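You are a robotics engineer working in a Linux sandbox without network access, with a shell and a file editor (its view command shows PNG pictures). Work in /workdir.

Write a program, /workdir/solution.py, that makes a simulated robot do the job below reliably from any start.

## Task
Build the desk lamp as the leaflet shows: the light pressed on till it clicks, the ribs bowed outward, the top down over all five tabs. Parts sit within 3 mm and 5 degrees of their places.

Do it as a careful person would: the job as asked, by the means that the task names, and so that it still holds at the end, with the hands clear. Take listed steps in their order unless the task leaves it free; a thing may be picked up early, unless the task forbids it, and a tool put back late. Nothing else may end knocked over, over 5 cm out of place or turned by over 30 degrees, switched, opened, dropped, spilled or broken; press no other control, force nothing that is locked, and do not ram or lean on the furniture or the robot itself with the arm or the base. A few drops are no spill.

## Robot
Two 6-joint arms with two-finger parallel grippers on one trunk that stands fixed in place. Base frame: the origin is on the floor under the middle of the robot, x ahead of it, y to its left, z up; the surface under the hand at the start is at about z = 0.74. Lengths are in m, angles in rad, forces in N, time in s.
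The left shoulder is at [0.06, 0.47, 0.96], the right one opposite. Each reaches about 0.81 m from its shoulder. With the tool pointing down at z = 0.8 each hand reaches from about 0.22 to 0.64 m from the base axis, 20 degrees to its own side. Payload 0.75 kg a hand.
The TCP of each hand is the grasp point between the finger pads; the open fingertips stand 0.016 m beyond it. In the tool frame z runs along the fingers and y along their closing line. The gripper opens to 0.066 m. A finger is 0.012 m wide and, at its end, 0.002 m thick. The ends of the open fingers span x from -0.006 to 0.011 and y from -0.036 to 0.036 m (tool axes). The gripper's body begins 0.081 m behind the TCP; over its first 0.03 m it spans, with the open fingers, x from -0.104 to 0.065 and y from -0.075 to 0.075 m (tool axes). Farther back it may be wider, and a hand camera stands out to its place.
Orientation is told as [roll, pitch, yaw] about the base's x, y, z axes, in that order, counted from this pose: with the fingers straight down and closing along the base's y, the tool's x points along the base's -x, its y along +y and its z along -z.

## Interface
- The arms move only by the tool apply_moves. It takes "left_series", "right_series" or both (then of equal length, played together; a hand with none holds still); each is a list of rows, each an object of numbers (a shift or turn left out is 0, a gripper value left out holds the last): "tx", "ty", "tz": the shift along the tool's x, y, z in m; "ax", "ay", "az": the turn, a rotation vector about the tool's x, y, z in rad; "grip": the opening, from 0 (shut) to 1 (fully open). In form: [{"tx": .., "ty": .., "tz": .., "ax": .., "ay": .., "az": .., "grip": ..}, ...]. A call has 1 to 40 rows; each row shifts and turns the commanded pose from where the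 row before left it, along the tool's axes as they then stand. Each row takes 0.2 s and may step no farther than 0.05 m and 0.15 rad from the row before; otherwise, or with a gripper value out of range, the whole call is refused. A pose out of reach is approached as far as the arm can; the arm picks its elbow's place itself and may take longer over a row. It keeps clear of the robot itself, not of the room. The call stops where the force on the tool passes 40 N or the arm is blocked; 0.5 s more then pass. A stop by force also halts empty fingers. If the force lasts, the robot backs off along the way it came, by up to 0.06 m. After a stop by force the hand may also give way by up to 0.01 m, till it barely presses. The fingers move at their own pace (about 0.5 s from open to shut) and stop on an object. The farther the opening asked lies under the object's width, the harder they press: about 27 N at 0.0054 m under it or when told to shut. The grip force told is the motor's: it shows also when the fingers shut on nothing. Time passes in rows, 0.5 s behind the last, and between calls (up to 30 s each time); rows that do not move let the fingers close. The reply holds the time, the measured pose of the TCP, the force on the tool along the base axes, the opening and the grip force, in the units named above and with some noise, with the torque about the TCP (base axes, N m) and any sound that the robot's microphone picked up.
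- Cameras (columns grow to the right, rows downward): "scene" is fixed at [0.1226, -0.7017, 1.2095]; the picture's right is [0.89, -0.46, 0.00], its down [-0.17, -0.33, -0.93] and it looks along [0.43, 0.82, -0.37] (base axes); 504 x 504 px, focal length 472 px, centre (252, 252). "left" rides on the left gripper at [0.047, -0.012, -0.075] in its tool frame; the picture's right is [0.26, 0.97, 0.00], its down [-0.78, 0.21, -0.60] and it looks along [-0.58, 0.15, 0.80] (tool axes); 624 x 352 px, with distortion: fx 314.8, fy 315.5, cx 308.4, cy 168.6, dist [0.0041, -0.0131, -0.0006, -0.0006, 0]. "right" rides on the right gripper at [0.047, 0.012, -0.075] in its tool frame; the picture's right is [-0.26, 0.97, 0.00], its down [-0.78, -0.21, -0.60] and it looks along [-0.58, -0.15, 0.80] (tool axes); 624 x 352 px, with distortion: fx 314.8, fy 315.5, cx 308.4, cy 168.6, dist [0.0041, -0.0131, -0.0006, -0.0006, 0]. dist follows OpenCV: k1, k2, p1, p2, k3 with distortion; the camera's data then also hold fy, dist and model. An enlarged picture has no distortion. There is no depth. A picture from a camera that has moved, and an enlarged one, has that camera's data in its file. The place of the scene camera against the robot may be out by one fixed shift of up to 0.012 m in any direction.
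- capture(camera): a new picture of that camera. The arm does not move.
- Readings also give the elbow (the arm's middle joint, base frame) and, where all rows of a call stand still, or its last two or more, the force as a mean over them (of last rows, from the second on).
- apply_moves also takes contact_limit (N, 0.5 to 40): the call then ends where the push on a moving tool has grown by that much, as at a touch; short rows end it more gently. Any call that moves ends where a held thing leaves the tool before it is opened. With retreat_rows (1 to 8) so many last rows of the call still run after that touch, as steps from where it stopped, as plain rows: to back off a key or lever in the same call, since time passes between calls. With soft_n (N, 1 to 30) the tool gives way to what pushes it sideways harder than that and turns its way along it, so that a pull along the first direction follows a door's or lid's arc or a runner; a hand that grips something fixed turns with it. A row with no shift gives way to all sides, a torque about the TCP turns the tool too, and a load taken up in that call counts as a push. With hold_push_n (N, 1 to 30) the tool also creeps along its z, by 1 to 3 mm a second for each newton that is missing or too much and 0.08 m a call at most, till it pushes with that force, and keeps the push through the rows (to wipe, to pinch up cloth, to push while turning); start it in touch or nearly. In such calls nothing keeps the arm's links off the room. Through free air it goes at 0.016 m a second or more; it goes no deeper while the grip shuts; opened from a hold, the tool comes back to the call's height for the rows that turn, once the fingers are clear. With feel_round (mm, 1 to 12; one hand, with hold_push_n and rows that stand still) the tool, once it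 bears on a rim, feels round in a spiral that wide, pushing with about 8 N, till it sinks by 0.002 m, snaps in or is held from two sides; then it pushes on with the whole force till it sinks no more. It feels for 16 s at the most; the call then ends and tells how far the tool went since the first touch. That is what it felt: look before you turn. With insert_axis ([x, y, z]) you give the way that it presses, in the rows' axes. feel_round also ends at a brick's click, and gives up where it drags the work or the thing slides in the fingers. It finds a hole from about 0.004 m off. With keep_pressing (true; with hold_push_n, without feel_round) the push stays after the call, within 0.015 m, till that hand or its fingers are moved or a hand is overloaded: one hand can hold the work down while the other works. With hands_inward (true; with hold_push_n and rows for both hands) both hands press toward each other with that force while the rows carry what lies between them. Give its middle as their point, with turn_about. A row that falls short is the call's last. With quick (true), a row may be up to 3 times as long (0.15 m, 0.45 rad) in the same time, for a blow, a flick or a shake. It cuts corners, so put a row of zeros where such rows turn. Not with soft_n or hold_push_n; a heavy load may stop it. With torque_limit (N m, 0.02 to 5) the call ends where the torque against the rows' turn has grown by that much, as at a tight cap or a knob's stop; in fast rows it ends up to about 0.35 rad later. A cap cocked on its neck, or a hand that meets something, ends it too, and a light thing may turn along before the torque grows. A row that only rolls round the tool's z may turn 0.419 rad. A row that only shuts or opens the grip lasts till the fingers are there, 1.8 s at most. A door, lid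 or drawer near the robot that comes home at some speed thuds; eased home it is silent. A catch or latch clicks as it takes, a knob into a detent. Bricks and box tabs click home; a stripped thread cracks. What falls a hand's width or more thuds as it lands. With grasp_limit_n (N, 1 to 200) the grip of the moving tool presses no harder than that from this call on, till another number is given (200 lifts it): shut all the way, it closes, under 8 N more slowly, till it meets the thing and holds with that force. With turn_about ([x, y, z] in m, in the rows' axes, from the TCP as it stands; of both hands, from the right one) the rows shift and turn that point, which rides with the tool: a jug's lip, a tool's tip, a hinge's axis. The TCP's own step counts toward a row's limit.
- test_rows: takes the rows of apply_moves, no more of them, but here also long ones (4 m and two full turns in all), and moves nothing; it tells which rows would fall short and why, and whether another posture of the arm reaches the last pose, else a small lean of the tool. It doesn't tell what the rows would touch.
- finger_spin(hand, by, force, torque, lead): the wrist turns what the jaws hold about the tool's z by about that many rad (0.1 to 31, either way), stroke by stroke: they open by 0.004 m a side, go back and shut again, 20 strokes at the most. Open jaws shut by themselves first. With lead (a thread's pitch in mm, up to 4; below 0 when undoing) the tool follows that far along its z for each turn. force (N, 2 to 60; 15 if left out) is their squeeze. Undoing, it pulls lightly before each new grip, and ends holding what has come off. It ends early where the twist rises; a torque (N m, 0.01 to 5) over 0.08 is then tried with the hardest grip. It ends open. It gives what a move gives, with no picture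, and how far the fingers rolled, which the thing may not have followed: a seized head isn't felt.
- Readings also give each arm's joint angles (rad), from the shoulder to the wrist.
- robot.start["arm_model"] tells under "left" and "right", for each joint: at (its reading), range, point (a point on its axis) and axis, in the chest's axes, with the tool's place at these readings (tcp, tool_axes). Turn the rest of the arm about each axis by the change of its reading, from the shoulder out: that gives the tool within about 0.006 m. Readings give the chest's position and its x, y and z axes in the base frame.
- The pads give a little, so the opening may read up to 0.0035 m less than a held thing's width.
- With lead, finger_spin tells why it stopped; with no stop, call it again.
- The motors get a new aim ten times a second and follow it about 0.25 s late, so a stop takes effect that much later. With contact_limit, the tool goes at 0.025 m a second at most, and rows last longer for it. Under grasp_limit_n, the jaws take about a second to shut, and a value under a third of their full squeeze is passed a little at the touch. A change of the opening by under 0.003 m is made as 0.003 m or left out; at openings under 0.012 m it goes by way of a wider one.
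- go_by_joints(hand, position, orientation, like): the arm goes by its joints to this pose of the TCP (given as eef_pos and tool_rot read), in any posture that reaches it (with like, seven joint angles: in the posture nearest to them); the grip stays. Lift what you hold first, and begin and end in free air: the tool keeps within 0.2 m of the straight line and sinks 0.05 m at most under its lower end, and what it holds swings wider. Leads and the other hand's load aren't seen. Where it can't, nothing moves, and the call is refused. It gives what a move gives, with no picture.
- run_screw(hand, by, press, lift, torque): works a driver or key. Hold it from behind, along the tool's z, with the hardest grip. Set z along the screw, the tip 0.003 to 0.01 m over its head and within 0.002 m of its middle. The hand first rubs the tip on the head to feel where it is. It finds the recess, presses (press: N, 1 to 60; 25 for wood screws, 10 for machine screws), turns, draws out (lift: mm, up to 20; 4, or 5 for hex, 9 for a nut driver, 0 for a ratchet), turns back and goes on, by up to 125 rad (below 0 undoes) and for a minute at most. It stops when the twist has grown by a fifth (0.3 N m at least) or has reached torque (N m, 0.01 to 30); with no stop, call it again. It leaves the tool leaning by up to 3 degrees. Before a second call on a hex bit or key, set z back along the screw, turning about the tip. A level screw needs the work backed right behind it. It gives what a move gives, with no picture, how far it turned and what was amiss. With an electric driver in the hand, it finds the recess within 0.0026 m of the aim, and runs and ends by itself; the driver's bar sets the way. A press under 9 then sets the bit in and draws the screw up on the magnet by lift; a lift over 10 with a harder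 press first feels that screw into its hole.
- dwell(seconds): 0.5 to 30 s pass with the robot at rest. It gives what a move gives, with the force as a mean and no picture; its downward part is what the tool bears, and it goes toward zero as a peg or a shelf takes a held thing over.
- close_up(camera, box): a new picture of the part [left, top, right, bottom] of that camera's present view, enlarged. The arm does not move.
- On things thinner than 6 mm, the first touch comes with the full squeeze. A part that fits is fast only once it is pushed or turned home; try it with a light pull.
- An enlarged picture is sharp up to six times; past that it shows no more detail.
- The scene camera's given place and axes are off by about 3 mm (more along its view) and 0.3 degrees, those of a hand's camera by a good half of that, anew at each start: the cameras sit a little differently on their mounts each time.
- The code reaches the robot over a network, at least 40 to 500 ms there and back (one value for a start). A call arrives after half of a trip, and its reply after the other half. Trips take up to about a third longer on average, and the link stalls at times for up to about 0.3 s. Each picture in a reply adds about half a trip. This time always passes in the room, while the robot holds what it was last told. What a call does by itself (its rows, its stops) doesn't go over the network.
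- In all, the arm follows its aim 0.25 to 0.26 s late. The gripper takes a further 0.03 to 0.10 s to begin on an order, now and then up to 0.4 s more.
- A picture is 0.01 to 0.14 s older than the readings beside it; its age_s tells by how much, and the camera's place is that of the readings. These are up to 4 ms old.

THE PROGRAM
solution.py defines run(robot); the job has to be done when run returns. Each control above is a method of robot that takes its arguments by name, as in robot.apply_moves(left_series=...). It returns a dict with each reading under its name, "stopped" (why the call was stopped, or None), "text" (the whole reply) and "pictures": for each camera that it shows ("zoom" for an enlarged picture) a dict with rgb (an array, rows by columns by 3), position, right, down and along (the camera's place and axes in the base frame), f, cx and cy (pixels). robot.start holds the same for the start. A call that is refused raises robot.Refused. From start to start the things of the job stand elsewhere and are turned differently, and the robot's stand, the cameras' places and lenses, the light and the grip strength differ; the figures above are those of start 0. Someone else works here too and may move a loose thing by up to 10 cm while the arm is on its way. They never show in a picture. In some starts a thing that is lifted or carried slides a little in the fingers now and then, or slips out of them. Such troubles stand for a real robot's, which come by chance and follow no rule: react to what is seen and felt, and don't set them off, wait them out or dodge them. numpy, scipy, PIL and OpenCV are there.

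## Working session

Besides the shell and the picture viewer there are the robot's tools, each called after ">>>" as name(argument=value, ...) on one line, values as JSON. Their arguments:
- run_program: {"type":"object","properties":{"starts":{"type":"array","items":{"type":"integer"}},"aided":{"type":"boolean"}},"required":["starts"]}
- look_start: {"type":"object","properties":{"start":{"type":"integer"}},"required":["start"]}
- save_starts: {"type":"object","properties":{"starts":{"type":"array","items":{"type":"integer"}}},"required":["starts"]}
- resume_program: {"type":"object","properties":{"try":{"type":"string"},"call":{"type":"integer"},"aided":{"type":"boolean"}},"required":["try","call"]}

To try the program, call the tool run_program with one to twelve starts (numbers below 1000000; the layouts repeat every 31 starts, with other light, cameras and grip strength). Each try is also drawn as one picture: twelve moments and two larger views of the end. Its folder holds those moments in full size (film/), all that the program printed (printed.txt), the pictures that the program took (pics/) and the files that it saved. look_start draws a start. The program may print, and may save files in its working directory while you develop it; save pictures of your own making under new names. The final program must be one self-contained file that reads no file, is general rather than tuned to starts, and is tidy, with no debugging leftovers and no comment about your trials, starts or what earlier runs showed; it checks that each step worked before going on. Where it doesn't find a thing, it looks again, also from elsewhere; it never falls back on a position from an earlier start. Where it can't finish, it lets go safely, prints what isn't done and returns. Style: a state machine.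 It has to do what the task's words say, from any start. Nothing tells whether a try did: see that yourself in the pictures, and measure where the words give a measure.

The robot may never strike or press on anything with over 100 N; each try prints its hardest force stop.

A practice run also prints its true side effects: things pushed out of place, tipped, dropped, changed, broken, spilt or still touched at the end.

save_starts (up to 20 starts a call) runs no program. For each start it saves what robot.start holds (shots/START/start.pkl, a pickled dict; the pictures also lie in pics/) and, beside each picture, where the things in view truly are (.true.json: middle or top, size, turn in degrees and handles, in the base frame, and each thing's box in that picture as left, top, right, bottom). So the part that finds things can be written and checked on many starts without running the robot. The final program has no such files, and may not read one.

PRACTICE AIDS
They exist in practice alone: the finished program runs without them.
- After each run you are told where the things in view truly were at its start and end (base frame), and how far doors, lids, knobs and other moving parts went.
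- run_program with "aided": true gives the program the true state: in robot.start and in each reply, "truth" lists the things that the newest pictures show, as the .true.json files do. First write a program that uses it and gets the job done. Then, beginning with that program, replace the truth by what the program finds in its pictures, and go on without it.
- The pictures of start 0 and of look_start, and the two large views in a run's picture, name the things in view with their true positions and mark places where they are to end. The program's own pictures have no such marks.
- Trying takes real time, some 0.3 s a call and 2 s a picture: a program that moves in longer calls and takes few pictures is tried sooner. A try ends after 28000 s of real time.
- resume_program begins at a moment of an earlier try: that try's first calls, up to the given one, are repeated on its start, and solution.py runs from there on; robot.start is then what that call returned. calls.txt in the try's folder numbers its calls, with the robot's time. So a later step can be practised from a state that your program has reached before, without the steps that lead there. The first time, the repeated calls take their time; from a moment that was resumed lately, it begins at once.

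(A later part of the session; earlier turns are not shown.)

```bash
cd /workdir/dev; cat p2_vision.py
```

```text
from p1_core import *  # DBG


# ---------------------------------------------------------------- pictures

OTHER, MAT, WALNUT, PLYWOOD, ORANGE, YELLOW, WHITE, DARK, OUTSIDE = range(9)
REDNESS, YELLOWNESS, PALENESS = (1.0, -0.5, -0.5), (0.5, 0.5, -1.0), (0.3, -1.0, 0.7)
BLONDNESS = (-0.5, 1.5, -0.8)      # tells plywood from walnut


def grow(mask, by):
    return cv2.distanceTransform((~mask).astype(np.uint8), cv2.DIST_L2, 3) <= by


def mat_colour(rgb):
    """The colour of the green mat, which serves as the grey card; None if little of it shows."""
    pixels = rgb[::3, ::3].reshape(-1, 3)
    green = (pixels[:, 1] > 1.02 * pixels[:, 0]) & (pixels[:, 1] > 1.1 * pixels[:, 2]) & (pixels[:, 1] > 90)
    return np.median(pixels[green], axis=0) if green.mean() > 0.15 else None


class View:
    """A picture with its camera's pose and its pixels sorted into colour classes."""

    def __init__(self, data, camera, mat):
        self.pose = camera
        self.focal = np.array([data["f"], data.get("fy", data["f"])])
        self.centre = np.array([data["cx"], data["cy"]])
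        self.dist = data.get("dist", np.zeros(5))
        self.colour = (data["rgb"].astype(np.float32) + 4) / np.float32(mat + 4)
        self.size = np.array(self.colour.shape[1::-1])
        smooth = cv2.GaussianBlur(self.colour, (0, 0), 1.0)
        u, v = np.log(smooth[..., 0] / smooth[..., 1]), np.log(smooth[..., 2] / smooth[..., 1])
        w, light = u + 0.45 * v, smooth.max(axis=2)
        self.labels = np.select(
            [(light < 0.34) & (u < 0.3), (abs(u - 0.02) < 0.09) & (abs(v) < 0.065), (v < -0.24) & (w < 0.09),
             (v < -0.49) & (u > 0.42), (v < -0.55), w > 0.28, (u > 0.21) & (v < -0.12),
             (v > 0.05) & (u > 0.05) & (u < 0.22) & (light > 0.6)],
            [DARK, MAT, YELLOW, ORANGE, YELLOW, WALNUT, PLYWOOD, WHITE], OTHER).astype(np.uint8)
        thick = ~grow(self.labels != DARK, 0.02 * data["f"])
        self.hidden = grow(thick, 0.035 * data["f"]) & grow(self.labels == DARK, 0.008 * data["f"])

    def pixels(self, points):
        """Pixel places of points given in the camera's frame."""
        depth = np.maximum(points[..., 2], 1e-3)
        x, y = np.clip(points[..., 0] / depth, -3, 3), np.clip(points[..., 1] / depth, -3, 3)
        k1, k2, p1, p2, _ = self.dist
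        r2 = np.minimum(x * x + y * y, 1.6)
        gain = 1 + r2 * (k1 + r2 * k2)
        bent = np.stack([x * gain + 2 * p1 * x * y + p2 * (r2 + 2 * x * x),
                         y * gain + 2 * p2 * x * y + p1 * (r2 + 2 * y * y)], axis=-1)
        return bent * self.focal + self.centre

    def project(self, points):
        return self.pixels(carry(inverse(self.pose), points))

    def read(self, image, uv, outside):
        inside = ((uv >= 0) & (uv < self.size)).all(axis=-1)
        index = np.clip(uv, 0, self.size - 1).astype(int)
        return np.where(inside, image[index[..., 1], index[..., 0]], outside)

    def classes(self, points):
        return self.read(self.labels, self.project(points), OUTSIDE)

    def cover(self, bodies, margin=1.5 * MM):
        """The pixels behind the fingers and behind these convex bodies (sets of corner points)."""
        mask = self.hidden.astype(np.uint8)
        for corners in bodies:
            hull = cv2.convexHull(np.round(self.project(corners)).astype(np.int32))
            width = 2 * margin * self.focal[0] / norm(corners.mean(axis=0) - self.pose[:3, 3])
            cv2.fillConvexPoly(mask, hull, 1)
            cv2.polylines(mask, [hull], True, 1, int(width) + 1)
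        return mask.astype(bool)


# ---------------------------------------------------------------- models of the parts

def ring(radius, z=0.0, count=16):
    a = np.arange(count) * 2 * np.pi / count
    return np.c_[radius * np.cos(a), radius * np.sin(a), np.full(count, z)] * MM


def rectangle(x0, x1, y0, y1, z=0.0):
    return np.array([[x0, y0, z], [x1, y0, z], [x1, y1, z], [x0, y1, z]]) * MM


def along_outline(corners, spacing):
    """Points along a closed outline, with the direction of the side that each lies on."""
    points, tangents = [], []
    for a, b in zip(corners, np.roll(corners, -1, axis=0)):
        n = max(1, round(norm(b - a) / spacing))
        points += [a + (b - a) * (k + 0.5) / n for k in range(n)]
        tangents += [unit(b - a)] * n
    return np.array(points), np.array(tangents)


def edge_rows(points, tangents, one, other, channel, always=False):
    """Edge samples: place, direction, the normals of the two faces that meet, colour weights, and
    whether the edge shows always or only where it is part of the silhouette."""
    parts = [np.broadcast_to(x, points.shape) for x in (points, tangents, one, other, channel)]
    return np.c_[np.hstack(parts), np.full(len(points), float(always))]


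def solid_edges(corners, depth, channel, spacing=3 * MM, bottom=True):
    """The edges of a flat outline (counter-clockwise) that is drawn down by depth."""
    points, tangents = along_outline(corners, spacing)
    outward = np.cross(tangents, UP)
    rows = [edge_rows(points, tangents, outward, UP, channel)]
    if bottom:
        rows.append(edge_rows(points - UP * depth, tangents, outward, -UP, channel))
    sides = np.cross(unit(np.roll(corners, -1, axis=0) - corners), UP)
    for drop in np.arange(0.7 * spacing, depth - 0.5 * spacing, spacing):
        rows.append(edge_rows(corners - UP * drop, UP, sides, np.roll(sides, 1, axis=0), channel))
    return np.vstack(rows)


def turned_edges(profile, channel, count=48):
    """The rims of a round solid whose profile is given as radius and height, from the bottom up."""
    outward = unit(ring(1, 0, count))
    slopes = unit(np.diff(np.array(profile, float), axis=0))
    faces = [-UP] + [outward * up - UP * out for out, up in slopes] + [UP]
    return np.vstack([edge_rows(ring(radius, z, count), np.cross(UP, outward), below, above, channel)
                      for (radius, z), below, above in zip(profile, faces, faces[1:])])


def marking_edges(corners, channel, spacing=2 * MM):
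    """The edges of a patch on a face; the channel is higher inside than around it."""
    points, tangents = along_outline(corners, spacing)
    outward = np.cross(tangents, UP)
    return edge_rows(points, tangents, outward, outward, channel, always=True)


def placed_edges(rows, T):
    turned = [rows[:, k:k + 3] @ T[:3, :3].T for k in (3, 6, 9)]
    return np.hstack([carry(T, rows[:, :3])] + turned + [rows[:, 12:]])


def slot_edges(inner, outer, width):
    rows = marking_edges(rectangle(inner, outer, -width / 2, width / 2), np.negative(REDNESS))
    return np.vstack([placed_edges(rows, flat_pose(0, 0, 0, k * FIFTH)) for k in range(5)])


def slot_points(*radii):
    return np.vstack([ring(r, 0, 5) for r in radii])


def spread_over(poses, points):
    return np.einsum("nij,kj->nki", poses[:, :3, :3], points) + poses[:, None, :3, 3]


class Probes:
    """Points of a part and around it, each with what its colour class counts for."""

    def __init__(self, *groups):
        self.points = np.vstack([points for points, *_ in groups])
        tables = []
        for points, weight, wanted, covering in groups:
            table = np.full(OUTSIDE + 1, -1.0)
            table[[DARK, OUTSIDE, *covering]] = 0
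            table[list(wanted)] = 1
            tables.append(np.tile(table * weight / len(points), (len(points), 1)))
        self.table = np.vstack(tables) / sum(weight for _, weight, *_ in groups)

    def score(self, view, poses):
        return self.table[np.arange(len(self.points)), view.classes(spread_over(poses, self.points))].sum(axis=1)


class Part:
    def __init__(self, name, level, radius, height, colour, probes, edges, period=0.0, slots=None):
        self.name = name
        self.level = TABLE + level * MM      # height of its origin when it stands on the table
        self.radius, self.height = radius * MM, height * MM
        self.colour, self.probes, self.edges = colour, probes, edges
        self.period, self.slots = period, slots    # the turn after which it looks the same; points in its slots


FIFTH = 2 * np.pi / 5
SLOT_RADIUS = 48 * MM
RIB_BODY, RIB_TAB, RIB_TOP = 115.5 * MM, 15.5 * MM, 127.5 * MM
RIB_PITCH = 46 * MM
UPRIGHT = pose(rot_x(np.pi / 2))


def rib_outline():
    t = np.linspace(0, 1, 13)
    bow = np.c_[15 - 7 * t + 17 * np.sin(np.pi * t ** 0.7), 115.5 * t]
    top = [(2, 115.5), (2, 124.5), (0, 127.5), (-8, 127.5), (-10, 124.5), (-10, 115.5), (-16, 115.5)]
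    foot = [(-16, 0), (-12, 0), (-12, -14.5), (-11, -15.5), (11, -15.5), (12, -14.5), (12, 0)]
    outline = np.vstack([bow, top, foot])
    return np.c_[outline, np.full(len(outline), 2.0)] * MM


RIB_EDGES = placed_edges(solid_edges(rib_outline(), 4 * MM, REDNESS), UPRIGHT)
RIB_FINE_EDGES = placed_edges(np.vstack([solid_edges(rib_outline(), 4 * MM, REDNESS, MM)] + [
    row for row in solid_edges(rib_outline(), 4 * MM, REDNESS, 0.15 * MM) if row[5]]), UPRIGHT)
RIB_CORNERS = carry(UPRIGHT, np.vstack([rib_outline(), rib_outline() - 4 * MM * UP]))
RIB_FACE = np.array([(x, 0, z) for x, z in ((-8, 30), (18, 30), (-8, 65), (18, 65), (-8, 100), (8, 100), (-4, 121))]) * MM
RIB_SEATS = [flat_pose(0, k * RIB_PITCH, 0) for k in range(-2, 3)]
STANDING = (PLYWOOD, ORANGE, OTHER)

BASE = Part("base", 25, 72, 33, (WALNUT,),
            Probes((ring(65, 0, 24), 3, (WALNUT,), STANDING), (ring(87, -12, 24), 3, (MAT,), STANDING),
                   (ring(4, 8, 6), 1, (YELLOW, ORANGE, WHITE), (PLYWOOD, OTHER))),
            np.vstack([solid_edges(ring(72, 0, 120), 0, REDNESS, bottom=False), slot_edges(36.2, 60.3, 3.9)]),
            FIFTH, slot_points(39, 45, 51, 57))
TOP = Part("top", 6, 60, 26, (WALNUT,),
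           Probes((ring(55, 0, 24), 3, (WALNUT,), STANDING), (ring(67, -3, 24), 3, (MAT,), STANDING),
                  (ring(4, 12, 6), 1, (WALNUT,), ())),
           np.vstack([solid_edges(ring(60, 0, 120), 6 * MM, REDNESS), slot_edges(37.8, 50.5, 4.45)]),
           FIFTH, slot_points(40, 44, 48))
PUCK = Part("light", 0, 24.5, 27, (YELLOW,),
            Probes((ring(10, 25, 8), 2, (YELLOW,), ()), (ring(20.5, 22, 12), 1, (WHITE,), (OTHER,)),
                   (ring(37, 12, 12), 1, (MAT,), STANDING + (WALNUT,))),
            np.vstack([marking_edges(ring(16.05, 22.1, 48), YELLOWNESS),
                       turned_edges(((24.5, 0), (24.5, 18.4), (20.8, 22.1)), PALENESS)]))
TUBE = Part("tube", 0, 28, 111, (ORANGE,),
            Probes((np.vstack([ring(25.5, 111, 12), ring(23, 55, 8), ring(23, 5, 12)]), 2, (ORANGE,), (WALNUT,)),
                   (np.vstack([ring(35, 111, 16), ring(35, 0, 16)]), 2, (MAT,), STANDING + (WALNUT, WHITE))),
            solid_edges(ring(28, 111, 72), 111 * MM, REDNESS))


def block_with(seats):
    """The slotted block with ribs in these seats; its x axis points the way of their bows."""
    groups = [(along_outline(rectangle(-24, 24, -109, 109), 16 * MM)[0], 1, (WALNUT,), STANDING),
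              (along_outline(rectangle(-41, 41, -126, 126, -10), 16 * MM)[0], 1, (MAT,), STANDING)]
    groups += [(carry(RIB_SEATS[k], RIB_FACE), 0.2, (PLYWOOD,), (OTHER, ORANGE)) for k in seats]
    edges = [solid_edges(rectangle(-30, 30, -115, 115), 20 * MM, REDNESS)]
    edges += [placed_edges(RIB_EDGES[RIB_EDGES[:, 2] > MM], RIB_SEATS[k]) for k in seats]
    return Part("block", 20, 119, 148 if seats else 20, (WALNUT, PLYWOOD), Probes(*groups), np.vstack(edges),
                2 * np.pi if seats else np.pi)


def rib_silhouette(eye, channel):
    """Those of a rib's edges that have no other part of it before or behind them, as seen from eye."""
    rows = RIB_FINE_EDGES.copy()
    rows[:, 12:15] = channel
    sight = rows[:, :3] + 0.15 * MM * (rows[:, 6:9] + rows[:, 9:12]) - eye
    ways = (np.linspace(-2, 2, 21)[:, None] * MM - eye[1]) / sight[:, 1]
    x, _, z = np.moveaxis(eye + sight * ways[..., None], -1, 0) / MM
    face = cv2.fillPoly(np.zeros((1600, 600), np.uint8), [np.int32(rib_outline()[:, :2] / MM * 10 + 200)], 1)
    return rows[~face[np.int32(z * 10 + 200).clip(0, 1599), np.int32(x * 10 + 200).clip(0, 599)].any(axis=0)]


def clear_of_ribs(rows, eye, seats):
    """Those of the block's edges that have no other rib before or behind them, as seen from eye."""
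    for k in seats:
        y, sight = RIB_SEATS[k][1, 3], rows[:, :3] - eye
        x, _, z = (eye + sight * ((y - eye[1]) / sight[:, 1])[:, None]).T / MM
        rows = rows[(abs(x - 6) > 25) | (abs(z - 65) > 66) | (abs(rows[:, 1] - y) < 3 * MM)]
    return rows


# ---------------------------------------------------------------- finding and measuring

def grid_poses(xs, ys, z, yaws=(0.0,)):
    x, y, yaw = (a.ravel() for a in np.meshgrid(xs, ys, yaws))
    poses = np.tile(np.eye(4), (len(x), 1, 1))
    poses[:, 0, 0] = poses[:, 1, 1] = np.cos(yaw)
    poses[:, 0, 1], poses[:, 1, 0] = -np.sin(yaw), np.sin(yaw)
    poses[:, :3, 3] = np.c_[x, y, np.full(len(x), z)]
    return poses


def best_pose(view, probes, poses):
    """The best-scoring pose; of several that score alike, the middle one."""
    scores = np.concatenate([probes.score(view, poses[k:k + 4000]) for k in range(0, len(poses), 4000)])
    best = poses[scores.argmax()]
    alike = poses[(scores > scores.max() - 0.02) & (norm(poses[:, :3, 3] - best[:3, 3]) < 0.015)]
    alike = alike[alike[:, :3, 0] @ best[:3, 0] > 0.98]
    return flat_pose(*alike[:, :3, 3].mean(axis=0), yaw_of(alike.mean(axis=0))), scores.max()


def spot(view, part, near=(0.47, 0.15), span=(0.3, 0.62), level=None):
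    """Where the part most likely stands upright in this view, and how well it matches (1 at best)."""
    level = part.level if level is None else level
    step = min(part.radius / 6, 8 * MM)
    cells = grid_poses(*(c + np.arange(-s, s + step / 2, step) for c, s in zip(near, span)), level)
    likely = grow(np.isin(view.labels, part.colour), 0.03 * view.focal[0])
    cells = cells[view.read(likely, view.project(cells[:, :3, 3] + UP * 0.01), False)]
    if not len(cells):
        return None, -1.0
    coarse, fine = [0.0], np.zeros(1)
    if part.period and part.slots is None:
        coarse, fine = np.arange(0, part.period, 0.12), np.arange(-4, 5) * 0.02
    T, _ = best_pose(view, part.probes, np.vstack([cells @ flat_pose(0, 0, 0, yaw) for yaw in coarse]))
    shifts = np.linspace(-step, step, 9)
    T, score = best_pose(view, part.probes, grid_poses(T[0, 3] + shifts, T[1, 3] + shifts, level, yaw_of(T) + fine))
    if part.slots is not None:
        shifts = np.arange(-4, 5) * MM
        poses = grid_poses(T[0, 3] + shifts, T[1, 3] + shifts, level, np.arange(0, part.period, 0.025))
        redness = cv2.GaussianBlur(view.colour @ np.float32(REDNESS), (0, 0), 1.0)
        redness[view.hidden] = usual = np.median(view.read(redness, view.project(carry(T, ring(45))), 0.3))
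        T = poses[view.read(redness, view.project(spread_over(poses, part.slots)), usual).sum(axis=1).argmin()]
    return T, score


def find_edges(view, rows, T, reach, hidden):
    """Seeks the model's visible edges across their direction, up to reach pixels off.
    Returns the samples found, their normals and places in the picture, and how many were sought."""
    eye = inverse(T)[:3, 3] - rows[:, :3]
    one, other = (eye * rows[:, 6:9]).sum(axis=1), (eye * rows[:, 9:12]).sum(axis=1)
    shown = (one * other < 0) | (rows[:, 15] > 0)
    rows, outward = rows[shown], (abs(other)[:, None] * rows[:, 6:9] + abs(one)[:, None] * rows[:, 9:12])[shown]
    outward[rows[:, 15] > 0] = rows[rows[:, 15] > 0, 6:9]
    uv = view.pixels(carry(T, rows[:, :3]))
    normals = unit(view.pixels(carry(T, rows[:, :3] + 1e-4 * rows[:, 3:6])) - uv)[:, ::-1] * (1, -1)
    normals *= np.sign(((view.pixels(carry(T, rows[:, :3] + 1e-4 * unit(outward))) - uv) * normals).sum(axis=1))[:, None]
    blur = max(0.8, view.focal[0] / 1200)
    steps = np.arange(-reach - 2 * blur, reach + 2 * blur + 0.01, 0.5)
    lines = uv[:, None] + steps[:, None] * normals[:, None]
    free = ~view.read(hidden, lines[:, abs(steps) <= 3], True).any(axis=1)
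    rows, uv, normals, lines = rows[free], uv[free], normals[free], lines[free]
    if not len(rows):
        return rows, normals, uv, 0
    grid = np.float32(lines - 0.5)
    profiles = cv2.remap(view.colour, grid[..., 0], grid[..., 1], cv2.INTER_LINEAR, borderMode=cv2.BORDER_REPLICATE)
    slopes = -ndimage.gaussian_filter1d((profiles * rows[:, None, 12:15]).sum(axis=2), 2 * blur, order=1, mode="nearest")
    slopes *= 2 * blur * ~view.read(hidden, lines, True)
    peak = (slopes * np.exp(-0.5 * (steps / (1.5 * reach)) ** 2) * (abs(steps) <= reach)).argmax(axis=1)
    a, b, c = (slopes[np.arange(len(peak)), np.clip(peak + k, 0, len(steps) - 1)] for k in (-1, 0, 1))
    offsets = steps[peak] + 0.25 * (a - c) / np.minimum(a - 2 * b + c, -1e-9)
    found = (b > 0.012) & (b >= a) & (b >= c)
    return rows[found], normals[found], (uv + offsets[:, None] * normals)[found], len(rows)


def fit(view, rows, guess, spread, reach=4 * MM, bodies=(), start=None):
    """Fits an edge model's pose. spread is how far it may lie from guess, as shifts and turns in
    its own axes. Returns the pose, the share of its visible edges that match, and their number."""
    hidden = view.cover(bodies)
    prior = inverse(view.pose) @ guess
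    T = prior if start is None else inverse(view.pose) @ start
    scale = view.focal[0] / norm(carry(T, rows[:, :3].mean(axis=0)))
    noise = max(0.7, 0.2 * MM * scale)
    reach = max(reach * scale, 3 * noise)
    for reach in np.r_[reach, np.geomspace(reach, 3 * noise, 5)]:
        found, normals, places, sought = find_edges(view, rows, T, reach, hidden)
        if len(found) < 8:
            return guess, 0.0, 0

        def misses(pose_):
            return ((view.pixels(carry(pose_, found[:, :3])) - places) * normals).sum(axis=1)

        for width in np.geomspace(reach, max(reach / 4, noise), 4):
            miss = misses(T)
            slopes = np.stack([(misses(T @ motion(d)) - miss) * 1e5 for d in np.eye(6) * 1e-5], axis=1)
            weights = 1 / (1 + (miss / width) ** 2) / noise
            system = np.vstack([slopes * weights[:, None], np.diag(1 / np.asarray(spread))])
            T = T @ motion(-np.linalg.lstsq(system, np.r_[miss * weights, difference(prior, T) / spread], rcond=None)[0])
    matched = int((abs(misses(T)) < 1.5 * noise).sum())
    view.debug = getattr(view, "debug", []) + [(places, misses(T), view.pixels(carry(T, found[:, :3])), found, normals)]  # DBG
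    return view.pose @ T, matched / sought, matched
```

```bash
cd /workdir/dev; cat p3_arm.py
```

```text
from p2_vision import *  # DBG


# ---------------------------------------------------------------- the arms

class Calibration:
    """Where the hands truly are at given joint readings. Each arm's zero errors, its give under
    load and its camera's seat are learnt from pictures of the lamp base, which lies level."""

    SPREAD = np.r_[np.full(6, 0.03), np.full(3, 0.03), np.full(3, 1.2 * MM), np.full(3, 0.003)]
    NOISE = np.r_[np.full(3, 0.7 * MM), np.full(3, 0.004)]

    def __init__(self, mounts):
        self.mounts = mounts
        self.values = {side: np.zeros(len(self.SPREAD)) for side in mounts}
        self.places, self.sightings = [], []

    def error(self, side, q):
        error = self.values[side][:6].copy()
        error[[1, 2, 4]] += self.values[side][6:9] * levers(q)[[1, 2, 4]]
        return error

    def tool(self, side, q):
        return forward(SHOULDER[side], q + self.error(side, q))

    def camera(self, side, q):
        return self.tool(side, q) @ self.mounts[side] @ motion(self.values[side][9:])

    def joints(self, side, T, near=None):
        """The joint readings at which the tool truly stands at T."""
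        q = backward(SHOULDER[side], T, near)
        return q - self.error(side, q - self.error(side, q))

    def base_moved(self):
        if self.places and self.places[-1] is not None:
            self.places.append(None)

    def learn(self, side, q, seen):
        """Takes in the base's pose as this arm's camera saw it; returns its pose on the table."""
        base = self.camera(side, q) @ seen
        if not self.places or self.places[-1] is None:
            self.places[-1:] = [np.r_[base[:2, 3], yaw_of(base)]]
        turns = round((self.places[-1][2] - yaw_of(base)) / FIFTH)
        self.sightings.append((side, q, seen @ flat_pose(0, 0, 0, turns * FIFTH), len(self.places) - 1))
        n = len(self.SPREAD)

        def misses(x):
            self.values = {"left": x[:n], "right": x[n:2 * n]}
            self.places = list(x[2 * n:].reshape(-1, 3))
            rows = [difference(self.place(k), self.camera(side_, q_) @ seen_) / self.NOISE
                    for side_, q_, seen_, k in self.sightings]
            return np.concatenate([x[:2 * n] / np.tile(self.SPREAD, 2)] + rows)

        start = np.concatenate([self.values["left"], self.values["right"]] + self.places)
        misses(least_squares(misses, start, x_scale=0.01, loss="soft_l1", f_scale=3.0, ftol=1e-3, max_nfev=8).x)
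        self.misses = misses(np.concatenate([self.values["left"], self.values["right"]] + self.places))[2 * n:].reshape(-1, 6) * self.NOISE  # DBG
        return self.place(-1)

    def place(self, k):
        x, y, yaw = self.places[k]
        return flat_pose(x, y, BASE.level, yaw)


def read_pose(reply, side):
    return pose(Rotation.from_euler("xyz", reply[side + "_tool_rot"]).as_matrix() @ DOWNWARD, reply[side + "_eef_pos"])


def eased(n):
    """n fractions of a way that begin and end gently."""
    steps = np.minimum(1, np.minimum(np.arange(1, n + 1) / 2, np.arange(n, 0, -1) / 3))
    return np.cumsum(steps) / steps.sum()


class Arm:
    """Moves one hand to true poses, making up for the sag and the friction of its soft joints."""

    SAG = np.array([0.0, 0.05, 0.03, 0.0, 0.0, 0.0])
    FRICTION = np.array([0.0045, 0.013, 0.0105, 0.005, 0.006, 0.008])
    STIFFNESS = np.array([95.0, 165.0, 245.0, 48.0, 79.0, 15.0])
    SLACK = np.array([1.0, 1.9, 2.2]) * MM
    SHAKE = (1.3, -1.15, 1.0, -0.85, 0.7, -0.55, 0.0)
    OPENING = 0.066

    def __init__(self, robot, side, calibration):
        self.robot, self.side, self.calibration = robot, side, calibration
        self.shoulder = SHOULDER[side]
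        self.take(robot.start)
        self.command, self.goal = read_pose(robot.start, side), self.q
        self.trim, self.adrift = np.zeros(6), True
        self.lens = {key: value for key, value in robot.start["pictures"][side].items() if key != "rgb"}
        self.mat = np.array([165.0, 180.0, 146.0])

    def take(self, reply):
        """Takes in a reply; the finely told position of the tool sharpens the coarsely told angles."""
        self.reply, self.width = reply, reply[self.side + "_grip_width"]
        q = np.delete(reply[self.side + "_joint angles"], 2) * JOINT_SIGNS[self.side]
        near, told = forward(self.shoulder, q), read_pose(reply, self.side)
        weights = np.repeat([20.0, 1.0], 3)
        miss = np.r_[told[:3, 3] - near[:3, 3], rotvec(told[:3, :3] @ near[:3, :3].T)] * weights
        system = np.vstack([jacobian(self.shoulder, q, near[:3, 3]) * weights[:, None], np.eye(6)])
        self.q = q + np.linalg.lstsq(system, np.r_[miss, np.zeros(6)], rcond=None)[0]

    @property
    def tool(self):
        return self.calibration.tool(self.side, self.q)

    def aim(self, q):
        """The joint command that leaves the arm at q."""
        return q - self.SAG * levers(q) + self.trim

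    def give(self, force, point):
        """How far the joint commands must lead for the tool to push with this force at this point."""
        return jacobian(self.shoulder, self.q, point)[:3].T @ force / self.STIFFNESS

    @property
    def force(self):
        """The force on the tool."""
        return np.array(self.reply.get(self.side + "_mean force", self.reply[self.side + "_wrist_force"]))

    def send(self, commands, opening=None, **options):
        """Plays joint commands, one for each row; returns why the call stopped, if it did."""
        rows = []
        for command in commands:
            for target in between(self.command, forward(self.shoulder, command), 0.048, 0.145):
                rows.append(dict(zip(("tx", "ty", "tz", "ax", "ay", "az"), difference(self.command, target).tolist())))
                self.command = target
        if opening is not None:
            rows[0]["grip"] = min(1.0, opening / self.OPENING)
        return self.play(rows, **options)

    def play(self, rows, **options):
        for k in range(0, len(rows), 40):
            self.take(self.robot.apply_moves(**{self.side + "_series": rows[k:k + 40]}, **options))
            if self.reply["stopped"] or "hold_push_n" in options or "soft_n" in options:
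                self.adrift, self.goal = True, self.q
                self.command = forward(self.shoulder, self.aim(self.q))
                return self.reply["stopped"]
        return None

    def swing(self, q):
        """Goes by the joints, through free air; the robot's command then agrees with the one kept here."""
        self.goal, command = q, self.aim(q)
        self.command = forward(self.shoulder, command)
        angles = Rotation.from_matrix(self.command[:3, :3] @ DOWNWARD).as_euler("xyz")
        like = np.insert(command * JOINT_SIGNS[self.side], 2, 0.0)
        self.take(self.robot.go_by_joints(hand=self.side, position=self.command[:3, 3].tolist(),
                                          orientation=angles.tolist(), like=like.tolist()))
        self.adrift = bool(self.reply["stopped"])
        if self.adrift:
            raise Trouble(f"the {self.side} arm was stopped: {self.reply['stopped']}")

    def anchor(self):
        if self.adrift:
            self.swing(self.goal)

    @property
    def target(self):
        return self.calibration.tool(self.side, self.goal)

    def way(self, targets, speed):
        """Joint readings along straight lines through the targets; the hand never rolls through its stop."""
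        way = [self.goal]
        for B in targets:
            A = self.calibration.tool(self.side, way[-1])
            turn = rotvec(B[:3, :3] @ A[:3, :3].T)
            middle = pose(rot(turn / 2) @ A[:3, :3], (A[:3, 3] + B[:3, 3]) / 2)
            rolls = [way[-1][5]] + [backward(self.shoulder, T, way[-1])[5] for T in (middle, B)]
            if abs(turn[2]) > 0.3 and abs(np.diff(rolls)).max() > np.pi:
                turn -= unit(turn) * 2 * np.pi
            for s in eased(int(max(norm(B[:3, 3] - A[:3, 3]) / (0.2 * speed), norm(turn) / 0.125)) + 3):
                T = pose(rot(turn * s) @ A[:3, :3], A[:3, 3] + s * (B[:3, 3] - A[:3, 3]))
                way.append(self.calibration.joints(self.side, T, way[-1]))
        return np.array(way)

    def glide(self, *targets, speed=0.17, opening=None, **options):
        """Moves through the targets; returns why it stopped short, if it did."""
        way = self.way(targets, speed)
        drag = self.FRICTION * np.tanh(np.diff(way, axis=0) / 0.0003)
        commands = [self.aim(q) + d for q, d in zip(way[1:], drag)]
        self.goal = way[-1]
        return self.send(commands + [commands[-1], self.aim(self.goal)], opening, **options)

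    def move(self, *targets, **options):
        stop = self.glide(*targets, **options)
        if stop:
            raise Trouble(f"the {self.side} arm was stopped: {stop}")

    def settle(self, T, within=1.0 * MM, tries=3):
        """Shakes the joints into the middle of their friction till the tool stands at T."""
        self.goal = self.calibration.joints(self.side, T, self.goal)
        for _ in range(tries):
            if self.send([self.aim(self.goal) + size * self.FRICTION for size in self.SHAKE]):
                raise Trouble(f"the {self.side} arm was stopped: {self.reply['stopped']}")
            self.trim += 0.5 * np.clip(self.goal - self.q, -0.01, 0.01) * (self.SAG > 0)
            miss = difference(T, self.tool)
            self.robot.note("   settle", self.side, miss[:3] / MM, miss[3:] / DEG, "trim", self.trim * 1000)  # DBG
            if norm(miss[:2]) < within and abs(miss[2]) < 2 * within and norm(miss[3:]) < 6 * within:
                break

    def hold(self, shift=0.0):
        """The joint command for the goal, led by a shift."""
        return backward(self.shoulder, shifted(forward(self.shoulder, self.aim(self.goal)), shift), self.goal)

    def inch(self, T, point, within, tries=10):
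        """Edges a point of the tool to where it lies at T, leading the command till the joints yield.
        Returns the shift of the command that keeps it there."""
        self.goal = self.calibration.joints(self.side, T, self.goal)
        axes, lead = rot_z(self.goal[0]), np.zeros(3)
        for k in range(tries + 1):
            miss = (carry(T, point) - carry(self.tool, point)) @ axes
            off = abs(miss) > (within, within, 0.7 * MM)
            self.robot.note("   inch", miss / MM, lead / MM, difference(T, self.tool)[3:] * 1000)  # DBG
            if not off.any() or k == tries:
                return -axes @ miss
            sign = np.sign(miss)
            lead = off * np.where(lead * miss > 0, lead + sign * 0.5 * MM, sign * self.SLACK)
            self.send([self.hold(axes @ (lead - 0.4 * miss))] * 2)

    def grip(self, opening, force=None):
        options = {} if force is None else {"grasp_limit_n": force}
        self.play([{"grip": min(1.0, opening / self.OPENING)}], **options)
        return self.width

    def look(self, centre=None, radius=None):
        """A picture of the hand's camera: all of it, or enlarged around a ball."""
        if centre is None:
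            data = self.robot.capture(camera=self.side)["pictures"][self.side]
        else:
            x, y, z = carry(inverse(self.calibration.camera(self.side, self.q)), centre)
            f, size = self.lens["f"], np.array([624, 352])
            half = np.clip(f * radius * norm([x, y, z]) / z ** 2, 30, 175) * size / size[1]
            middle = np.clip([self.lens["cx"] + f * x / z, self.lens["cy"] + f * y / z], half, size - half)
            box = np.r_[middle - half, middle + half].round().astype(int).tolist()
            data = self.robot.close_up(camera=self.side, box=box)["pictures"]["zoom"]
        mat = mat_colour(data["rgb"])
        self.mat = self.mat if mat is None else mat
        view = View(data, self.calibration.camera(self.side, self.q), self.mat)
        view.side, view.q = self.side, self.q
        self.robot.keep(view, data)  # DBG
        return view
```

```bash
cd /workdir/dev; cat p4_plan.py
```

```text
from p3_arm import *  # DBG


# ---------------------------------------------------------------- room and reach

TIP = np.array([3.0, 0.0, 16.0]) * MM      # the middle between the fingertips, in the tool's frame
PINCH = {"base": (16 * MM, 0.5 * MM), "top": (34 * MM, 4 * MM),      # width and height at which a part is taken
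         "light": (49 * MM, 6 * MM), "tube": (56 * MM, 88 * MM)}
RIB_GRASP = pose(np.diag([1.0, -1.0, -1.0]), np.array([6.0, 0.0, 74.0]) * MM)
LEAFLET_FOOT, LEAFLET_SLOPE, LEAFLET_TOP = 0.61, 0.3, 1.01


def hand_points(opening):
    """Points on the outside of the gripper, in the tool's frame."""
    half = opening / MM / 2
    fingers = [(3 - s / 22 + i * (5 + s / 3), j * (half + out), 16 - s) for s in (0, 22, 44, 66)
               for i in (-1, 1) for j in (-1, 1) for out in (0.07 * s, 2 + 0.37 * s)]
    rail = [(x, y, z) for x, z in ((-16, -75), (22, -75), (-36, -95), (30, -95)) for y in range(-76, 77, 38)]
    camera = [(x, y, z) for x, z in ((45, -73), (65, -80)) for y in (-30, 0, 30)]
    bracket = [(x, y, z) for x, z in ((-40, -85), (-70, -108), (-102, -95), (-118, -118)) for y in (-22, 22)]
    return np.vstack([np.array(fingers + rail + camera + bracket) * MM, ring(48, -150, 8), ring(48, -200, 8)])


def posts(part, T):
    """The room that a part takes, as upright cylinders: x, y, radius and the height of the top."""
    if part.name == "block":
        centres = carry(T, [(0, y, 0) for y in np.linspace(-0.09, 0.09, 7)])
        return np.array([(x, y, 0.039, TABLE + part.height) for x, y, _ in centres])
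    return np.array([(T[0, 3], T[1, 3], part.radius, T[2, 3] - part.level + TABLE + part.height)])


def swept(part, A, B):
    return np.vstack([posts(part, T) for T in [A] + between(A, B)])


def gap(one, other):
    if not len(one) or not len(other):
        return 1.0
    return (norm(one[:, None, :2] - other[None, :, :2]) - one[:, None, 2] - other[None, :, 2]).min()


def clearance(T, opening, obstacles, wall):
    """How far the gripper at T stays from the obstacles, the table and the leaflet behind them."""
    points = carry(T, hand_points(opening))
    aside = norm(points[:, None, :2] - obstacles[None, :, :2]) - obstacles[:, 2]
    above = points[:, None, 2] - obstacles[:, 3]
    apart = np.hypot(np.maximum(aside, 0), np.maximum(above, 0)) + np.minimum(np.maximum(aside, above), 0)
    before = np.maximum(wall + LEAFLET_SLOPE * (points[:, 2] - TABLE) - points[:, 0], points[:, 2] - LEAFLET_TOP)
    return min(apart.min(initial=1.0), before.min() + 0.01, points[32:, 2].min() - TABLE)


def backed(T, by):
    return T @ pose(None, (0, 0, -by))


def raised(side, T, z):
    """T at that height or above, drawn toward the shoulder as far as the arm needs."""
    T = shifted(T, UP * max(0.0, z - T[2, 3]))
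    wrist = T[:3, 3] - T[:3, 2] * HAND - SHOULDER[side]
    excess = norm(wrist[:2]) - np.sqrt((WRIST_REACH - MM) ** 2 - wrist[2] ** 2)
    return shifted(T, -max(0.0, excess) * unit(wrist * (1, 1, 0)))


def pinch(side, part, T, turn, lean):
    """The tool pose that takes a round part, turned from the arm's own direction and leaning outward."""
    R = tool_axes(bearing(side, T[:3, 3]) + turn, lean)
    return pose(R, T[:3, 3] + UP * (PINCH[part.name][1] + 5 * MM * np.sin(lean)) - R @ TIP)


def opening_for(part):
    return min(Arm.OPENING, PINCH[part.name][0] + 0.024)


def pinch_serves(side, part, places, turn, lean, obstacles, least):
    """Whether this grasp can take the part at its first place and bring it to the others."""
    first = pinch(side, part, places[0], turn, lean)
    grasps = [T @ inverse(places[0]) @ first for T in places]
    way = [backed(first, 0.08)] + between(backed(first, 0.08), first) + between(first, grasps[-1])
    if not reaches(side, *way) or not all(reaches(side, shifted(T, 0.05 * UP)) for T in grasps):
        return False
    wall = max(LEAFLET_FOOT, places[0][0, 3] + part.radius)
    return all(clearance(backed(T, by), opening_for(part), obstacles, wall) > least
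               for T in grasps for by in (0, 0.04, 0.08))


def choose_pinch(side, part, places, obstacles, leans=(0.0, 0.3, 0.5, 0.65, 0.8)):
    """The most upright grasp, as turn and lean, that serves at all these places of the part."""
    for least in (0.012, 0.004):
        for lean in leans:
            for turn in (0, 0.3, -0.3, 0.45, -0.45, 0.6, -0.6, 0.9, -0.9, 1.3, -1.3, 1.7, -1.7):
                if pinch_serves(side, part, places, turn, lean, obstacles, least):
                    return turn, lean
    return None


def free_places(part, T, keep_out, later):
    """Places for a loose part, the nearest first, where the left hand can take it straight from above."""
    places = grid_poses(np.arange(0.28, 0.56, 0.025), np.arange(-0.05, 0.62, 0.025), part.level)
    for place in places[np.argsort(norm(places[:, :3, 3] - T[:3, 3]))]:
        if (0.29 < norm(place[:2, 3] - SHOULDER["left"][:2]) < 0.545 and place[0, 3] - part.radius > 0.25
                and gap(posts(part, place), keep_out) > 0.025 and choose_pinch("left", part, [place], later, (0.0,))):
            yield place


def plan_shift(part, T, obstacles, keep_out, later):
    """Which arm brings a loose part to which free place, with which grasp; None if neither can."""
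    for side in ("left", "right"):
        if choose_pinch(side, part, [T], obstacles):
            for place, _ in zip(free_places(part, T, keep_out, later), range(40)):
                place = place @ flat_pose(0, 0, 0, yaw_of(T) + bearing(side, place[:3, 3]) - bearing(side, T[:3, 3]))
                grasp = choose_pinch(side, part, [T, place], obstacles)
                if grasp:
                    return side, place, grasp
    return None


def block_grasp(T):
    """The right hand takes the block across its width at its right end, leaning away from the ribs."""
    along = T[:3, 1] * np.sign(T[1, 1])
    R = tool_axes(np.arctan2(along[1], along[0]), 0.8)
    return pose(R, T[:3, 3] - 0.097 * along - 0.010 * UP - R @ TIP)


def block_posture(A, B):
    """Whether the right wrist is flipped to slide the block from A to B; None if the arm cannot do it."""
    first, last = block_grasp(A), block_grasp(B)
    way = [backed(first, 0.09)] + between(backed(first, 0.09), first) + between(first, last) + between(last, backed(last, 0.09))
    return next((flip for flip in (False, True) if reaches("right", *way, flip=flip)), None)


def slot_pose(base, k):
    """Where the k-th rib stands in the base."""
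    return base @ flat_pose(0, 0, 0, k * FIFTH) @ flat_pose(SLOT_RADIUS, 0, 0)


def slots_in_reach(base, spare=0.0):
    grasps = [slot_pose(base, k) @ RIB_GRASP for k in range(5)]
    return all(reaches("left", shifted(T, by * UP) @ flat_pose(0, 0, 0, roll), spare=spare)
               for T in grasps for by in (0, 0.16) for roll in (-0.06, 0.06))


def ribs_in_reach(block, seats, spare=0.0):
    return all(reaches("left", shifted(block @ RIB_SEATS[k] @ RIB_GRASP, 0.05 * UP), spare=spare) for k in seats)


def block_goal(block, seats, obstacles):
    """The nearest place for the block from which the left hand can take every rib."""
    part, yaw = block_with(()), yaw_of(block)
    places = grid_poses(np.arange(0.29, 0.46, 0.02), np.arange(-0.02, 0.2, 0.02), part.level, yaw + np.arange(-2, 3) * 0.2)
    costs = norm(places[:, :3, 3] - block[:3, 3]) + 0.15 * norm(places[:, :3, 0] - block[:3, 0])
    for T in places[np.argsort(costs)]:
        if (ribs_in_reach(T, seats, 0.018) and posts(part, T)[:, 0].min() > 0.275
                and gap(swept(part, block, T), obstacles) > 0.012 and block_posture(block, T) is not None):
            return T
    return None


def base_goal(base, lane, block, loose):
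    """Where to build: within easy reach of the left arm, clear of the block's lane, and with as
    little as may be in the way. The base is turned so that no slot needs the wrist's blind angle."""
    best, least = None, np.inf
    for T in grid_poses(np.arange(0.30, 0.53, 0.02), np.arange(0.14, 0.5, 0.02), BASE.level):
        distance = norm(T[:2, 3] - SHOULDER["left"][:2])
        if not 0.36 < distance < 0.465 or gap(posts(BASE, T), lane) < 0.025:
            continue
        off = wrap(yaw_of(base) - bearing("left", T[:3, 3]), FIFTH)
        T = T @ flat_pose(0, 0, 0, yaw_of(base) - off + np.copysign(max(abs(off), 0.4), off))
        way = swept(BASE, base, T)
        if gap(way, block) < min(0.015, gap(posts(BASE, base), block) - MM):
            continue
        cost = norm(T[:3, 3] - base[:3, 3]) + 2 * abs(distance - 0.42) + 0.3 * sum(gap(way, x) < 0.015 for x in loose)
        if cost < least:
            best, least = T, cost
    return best
```

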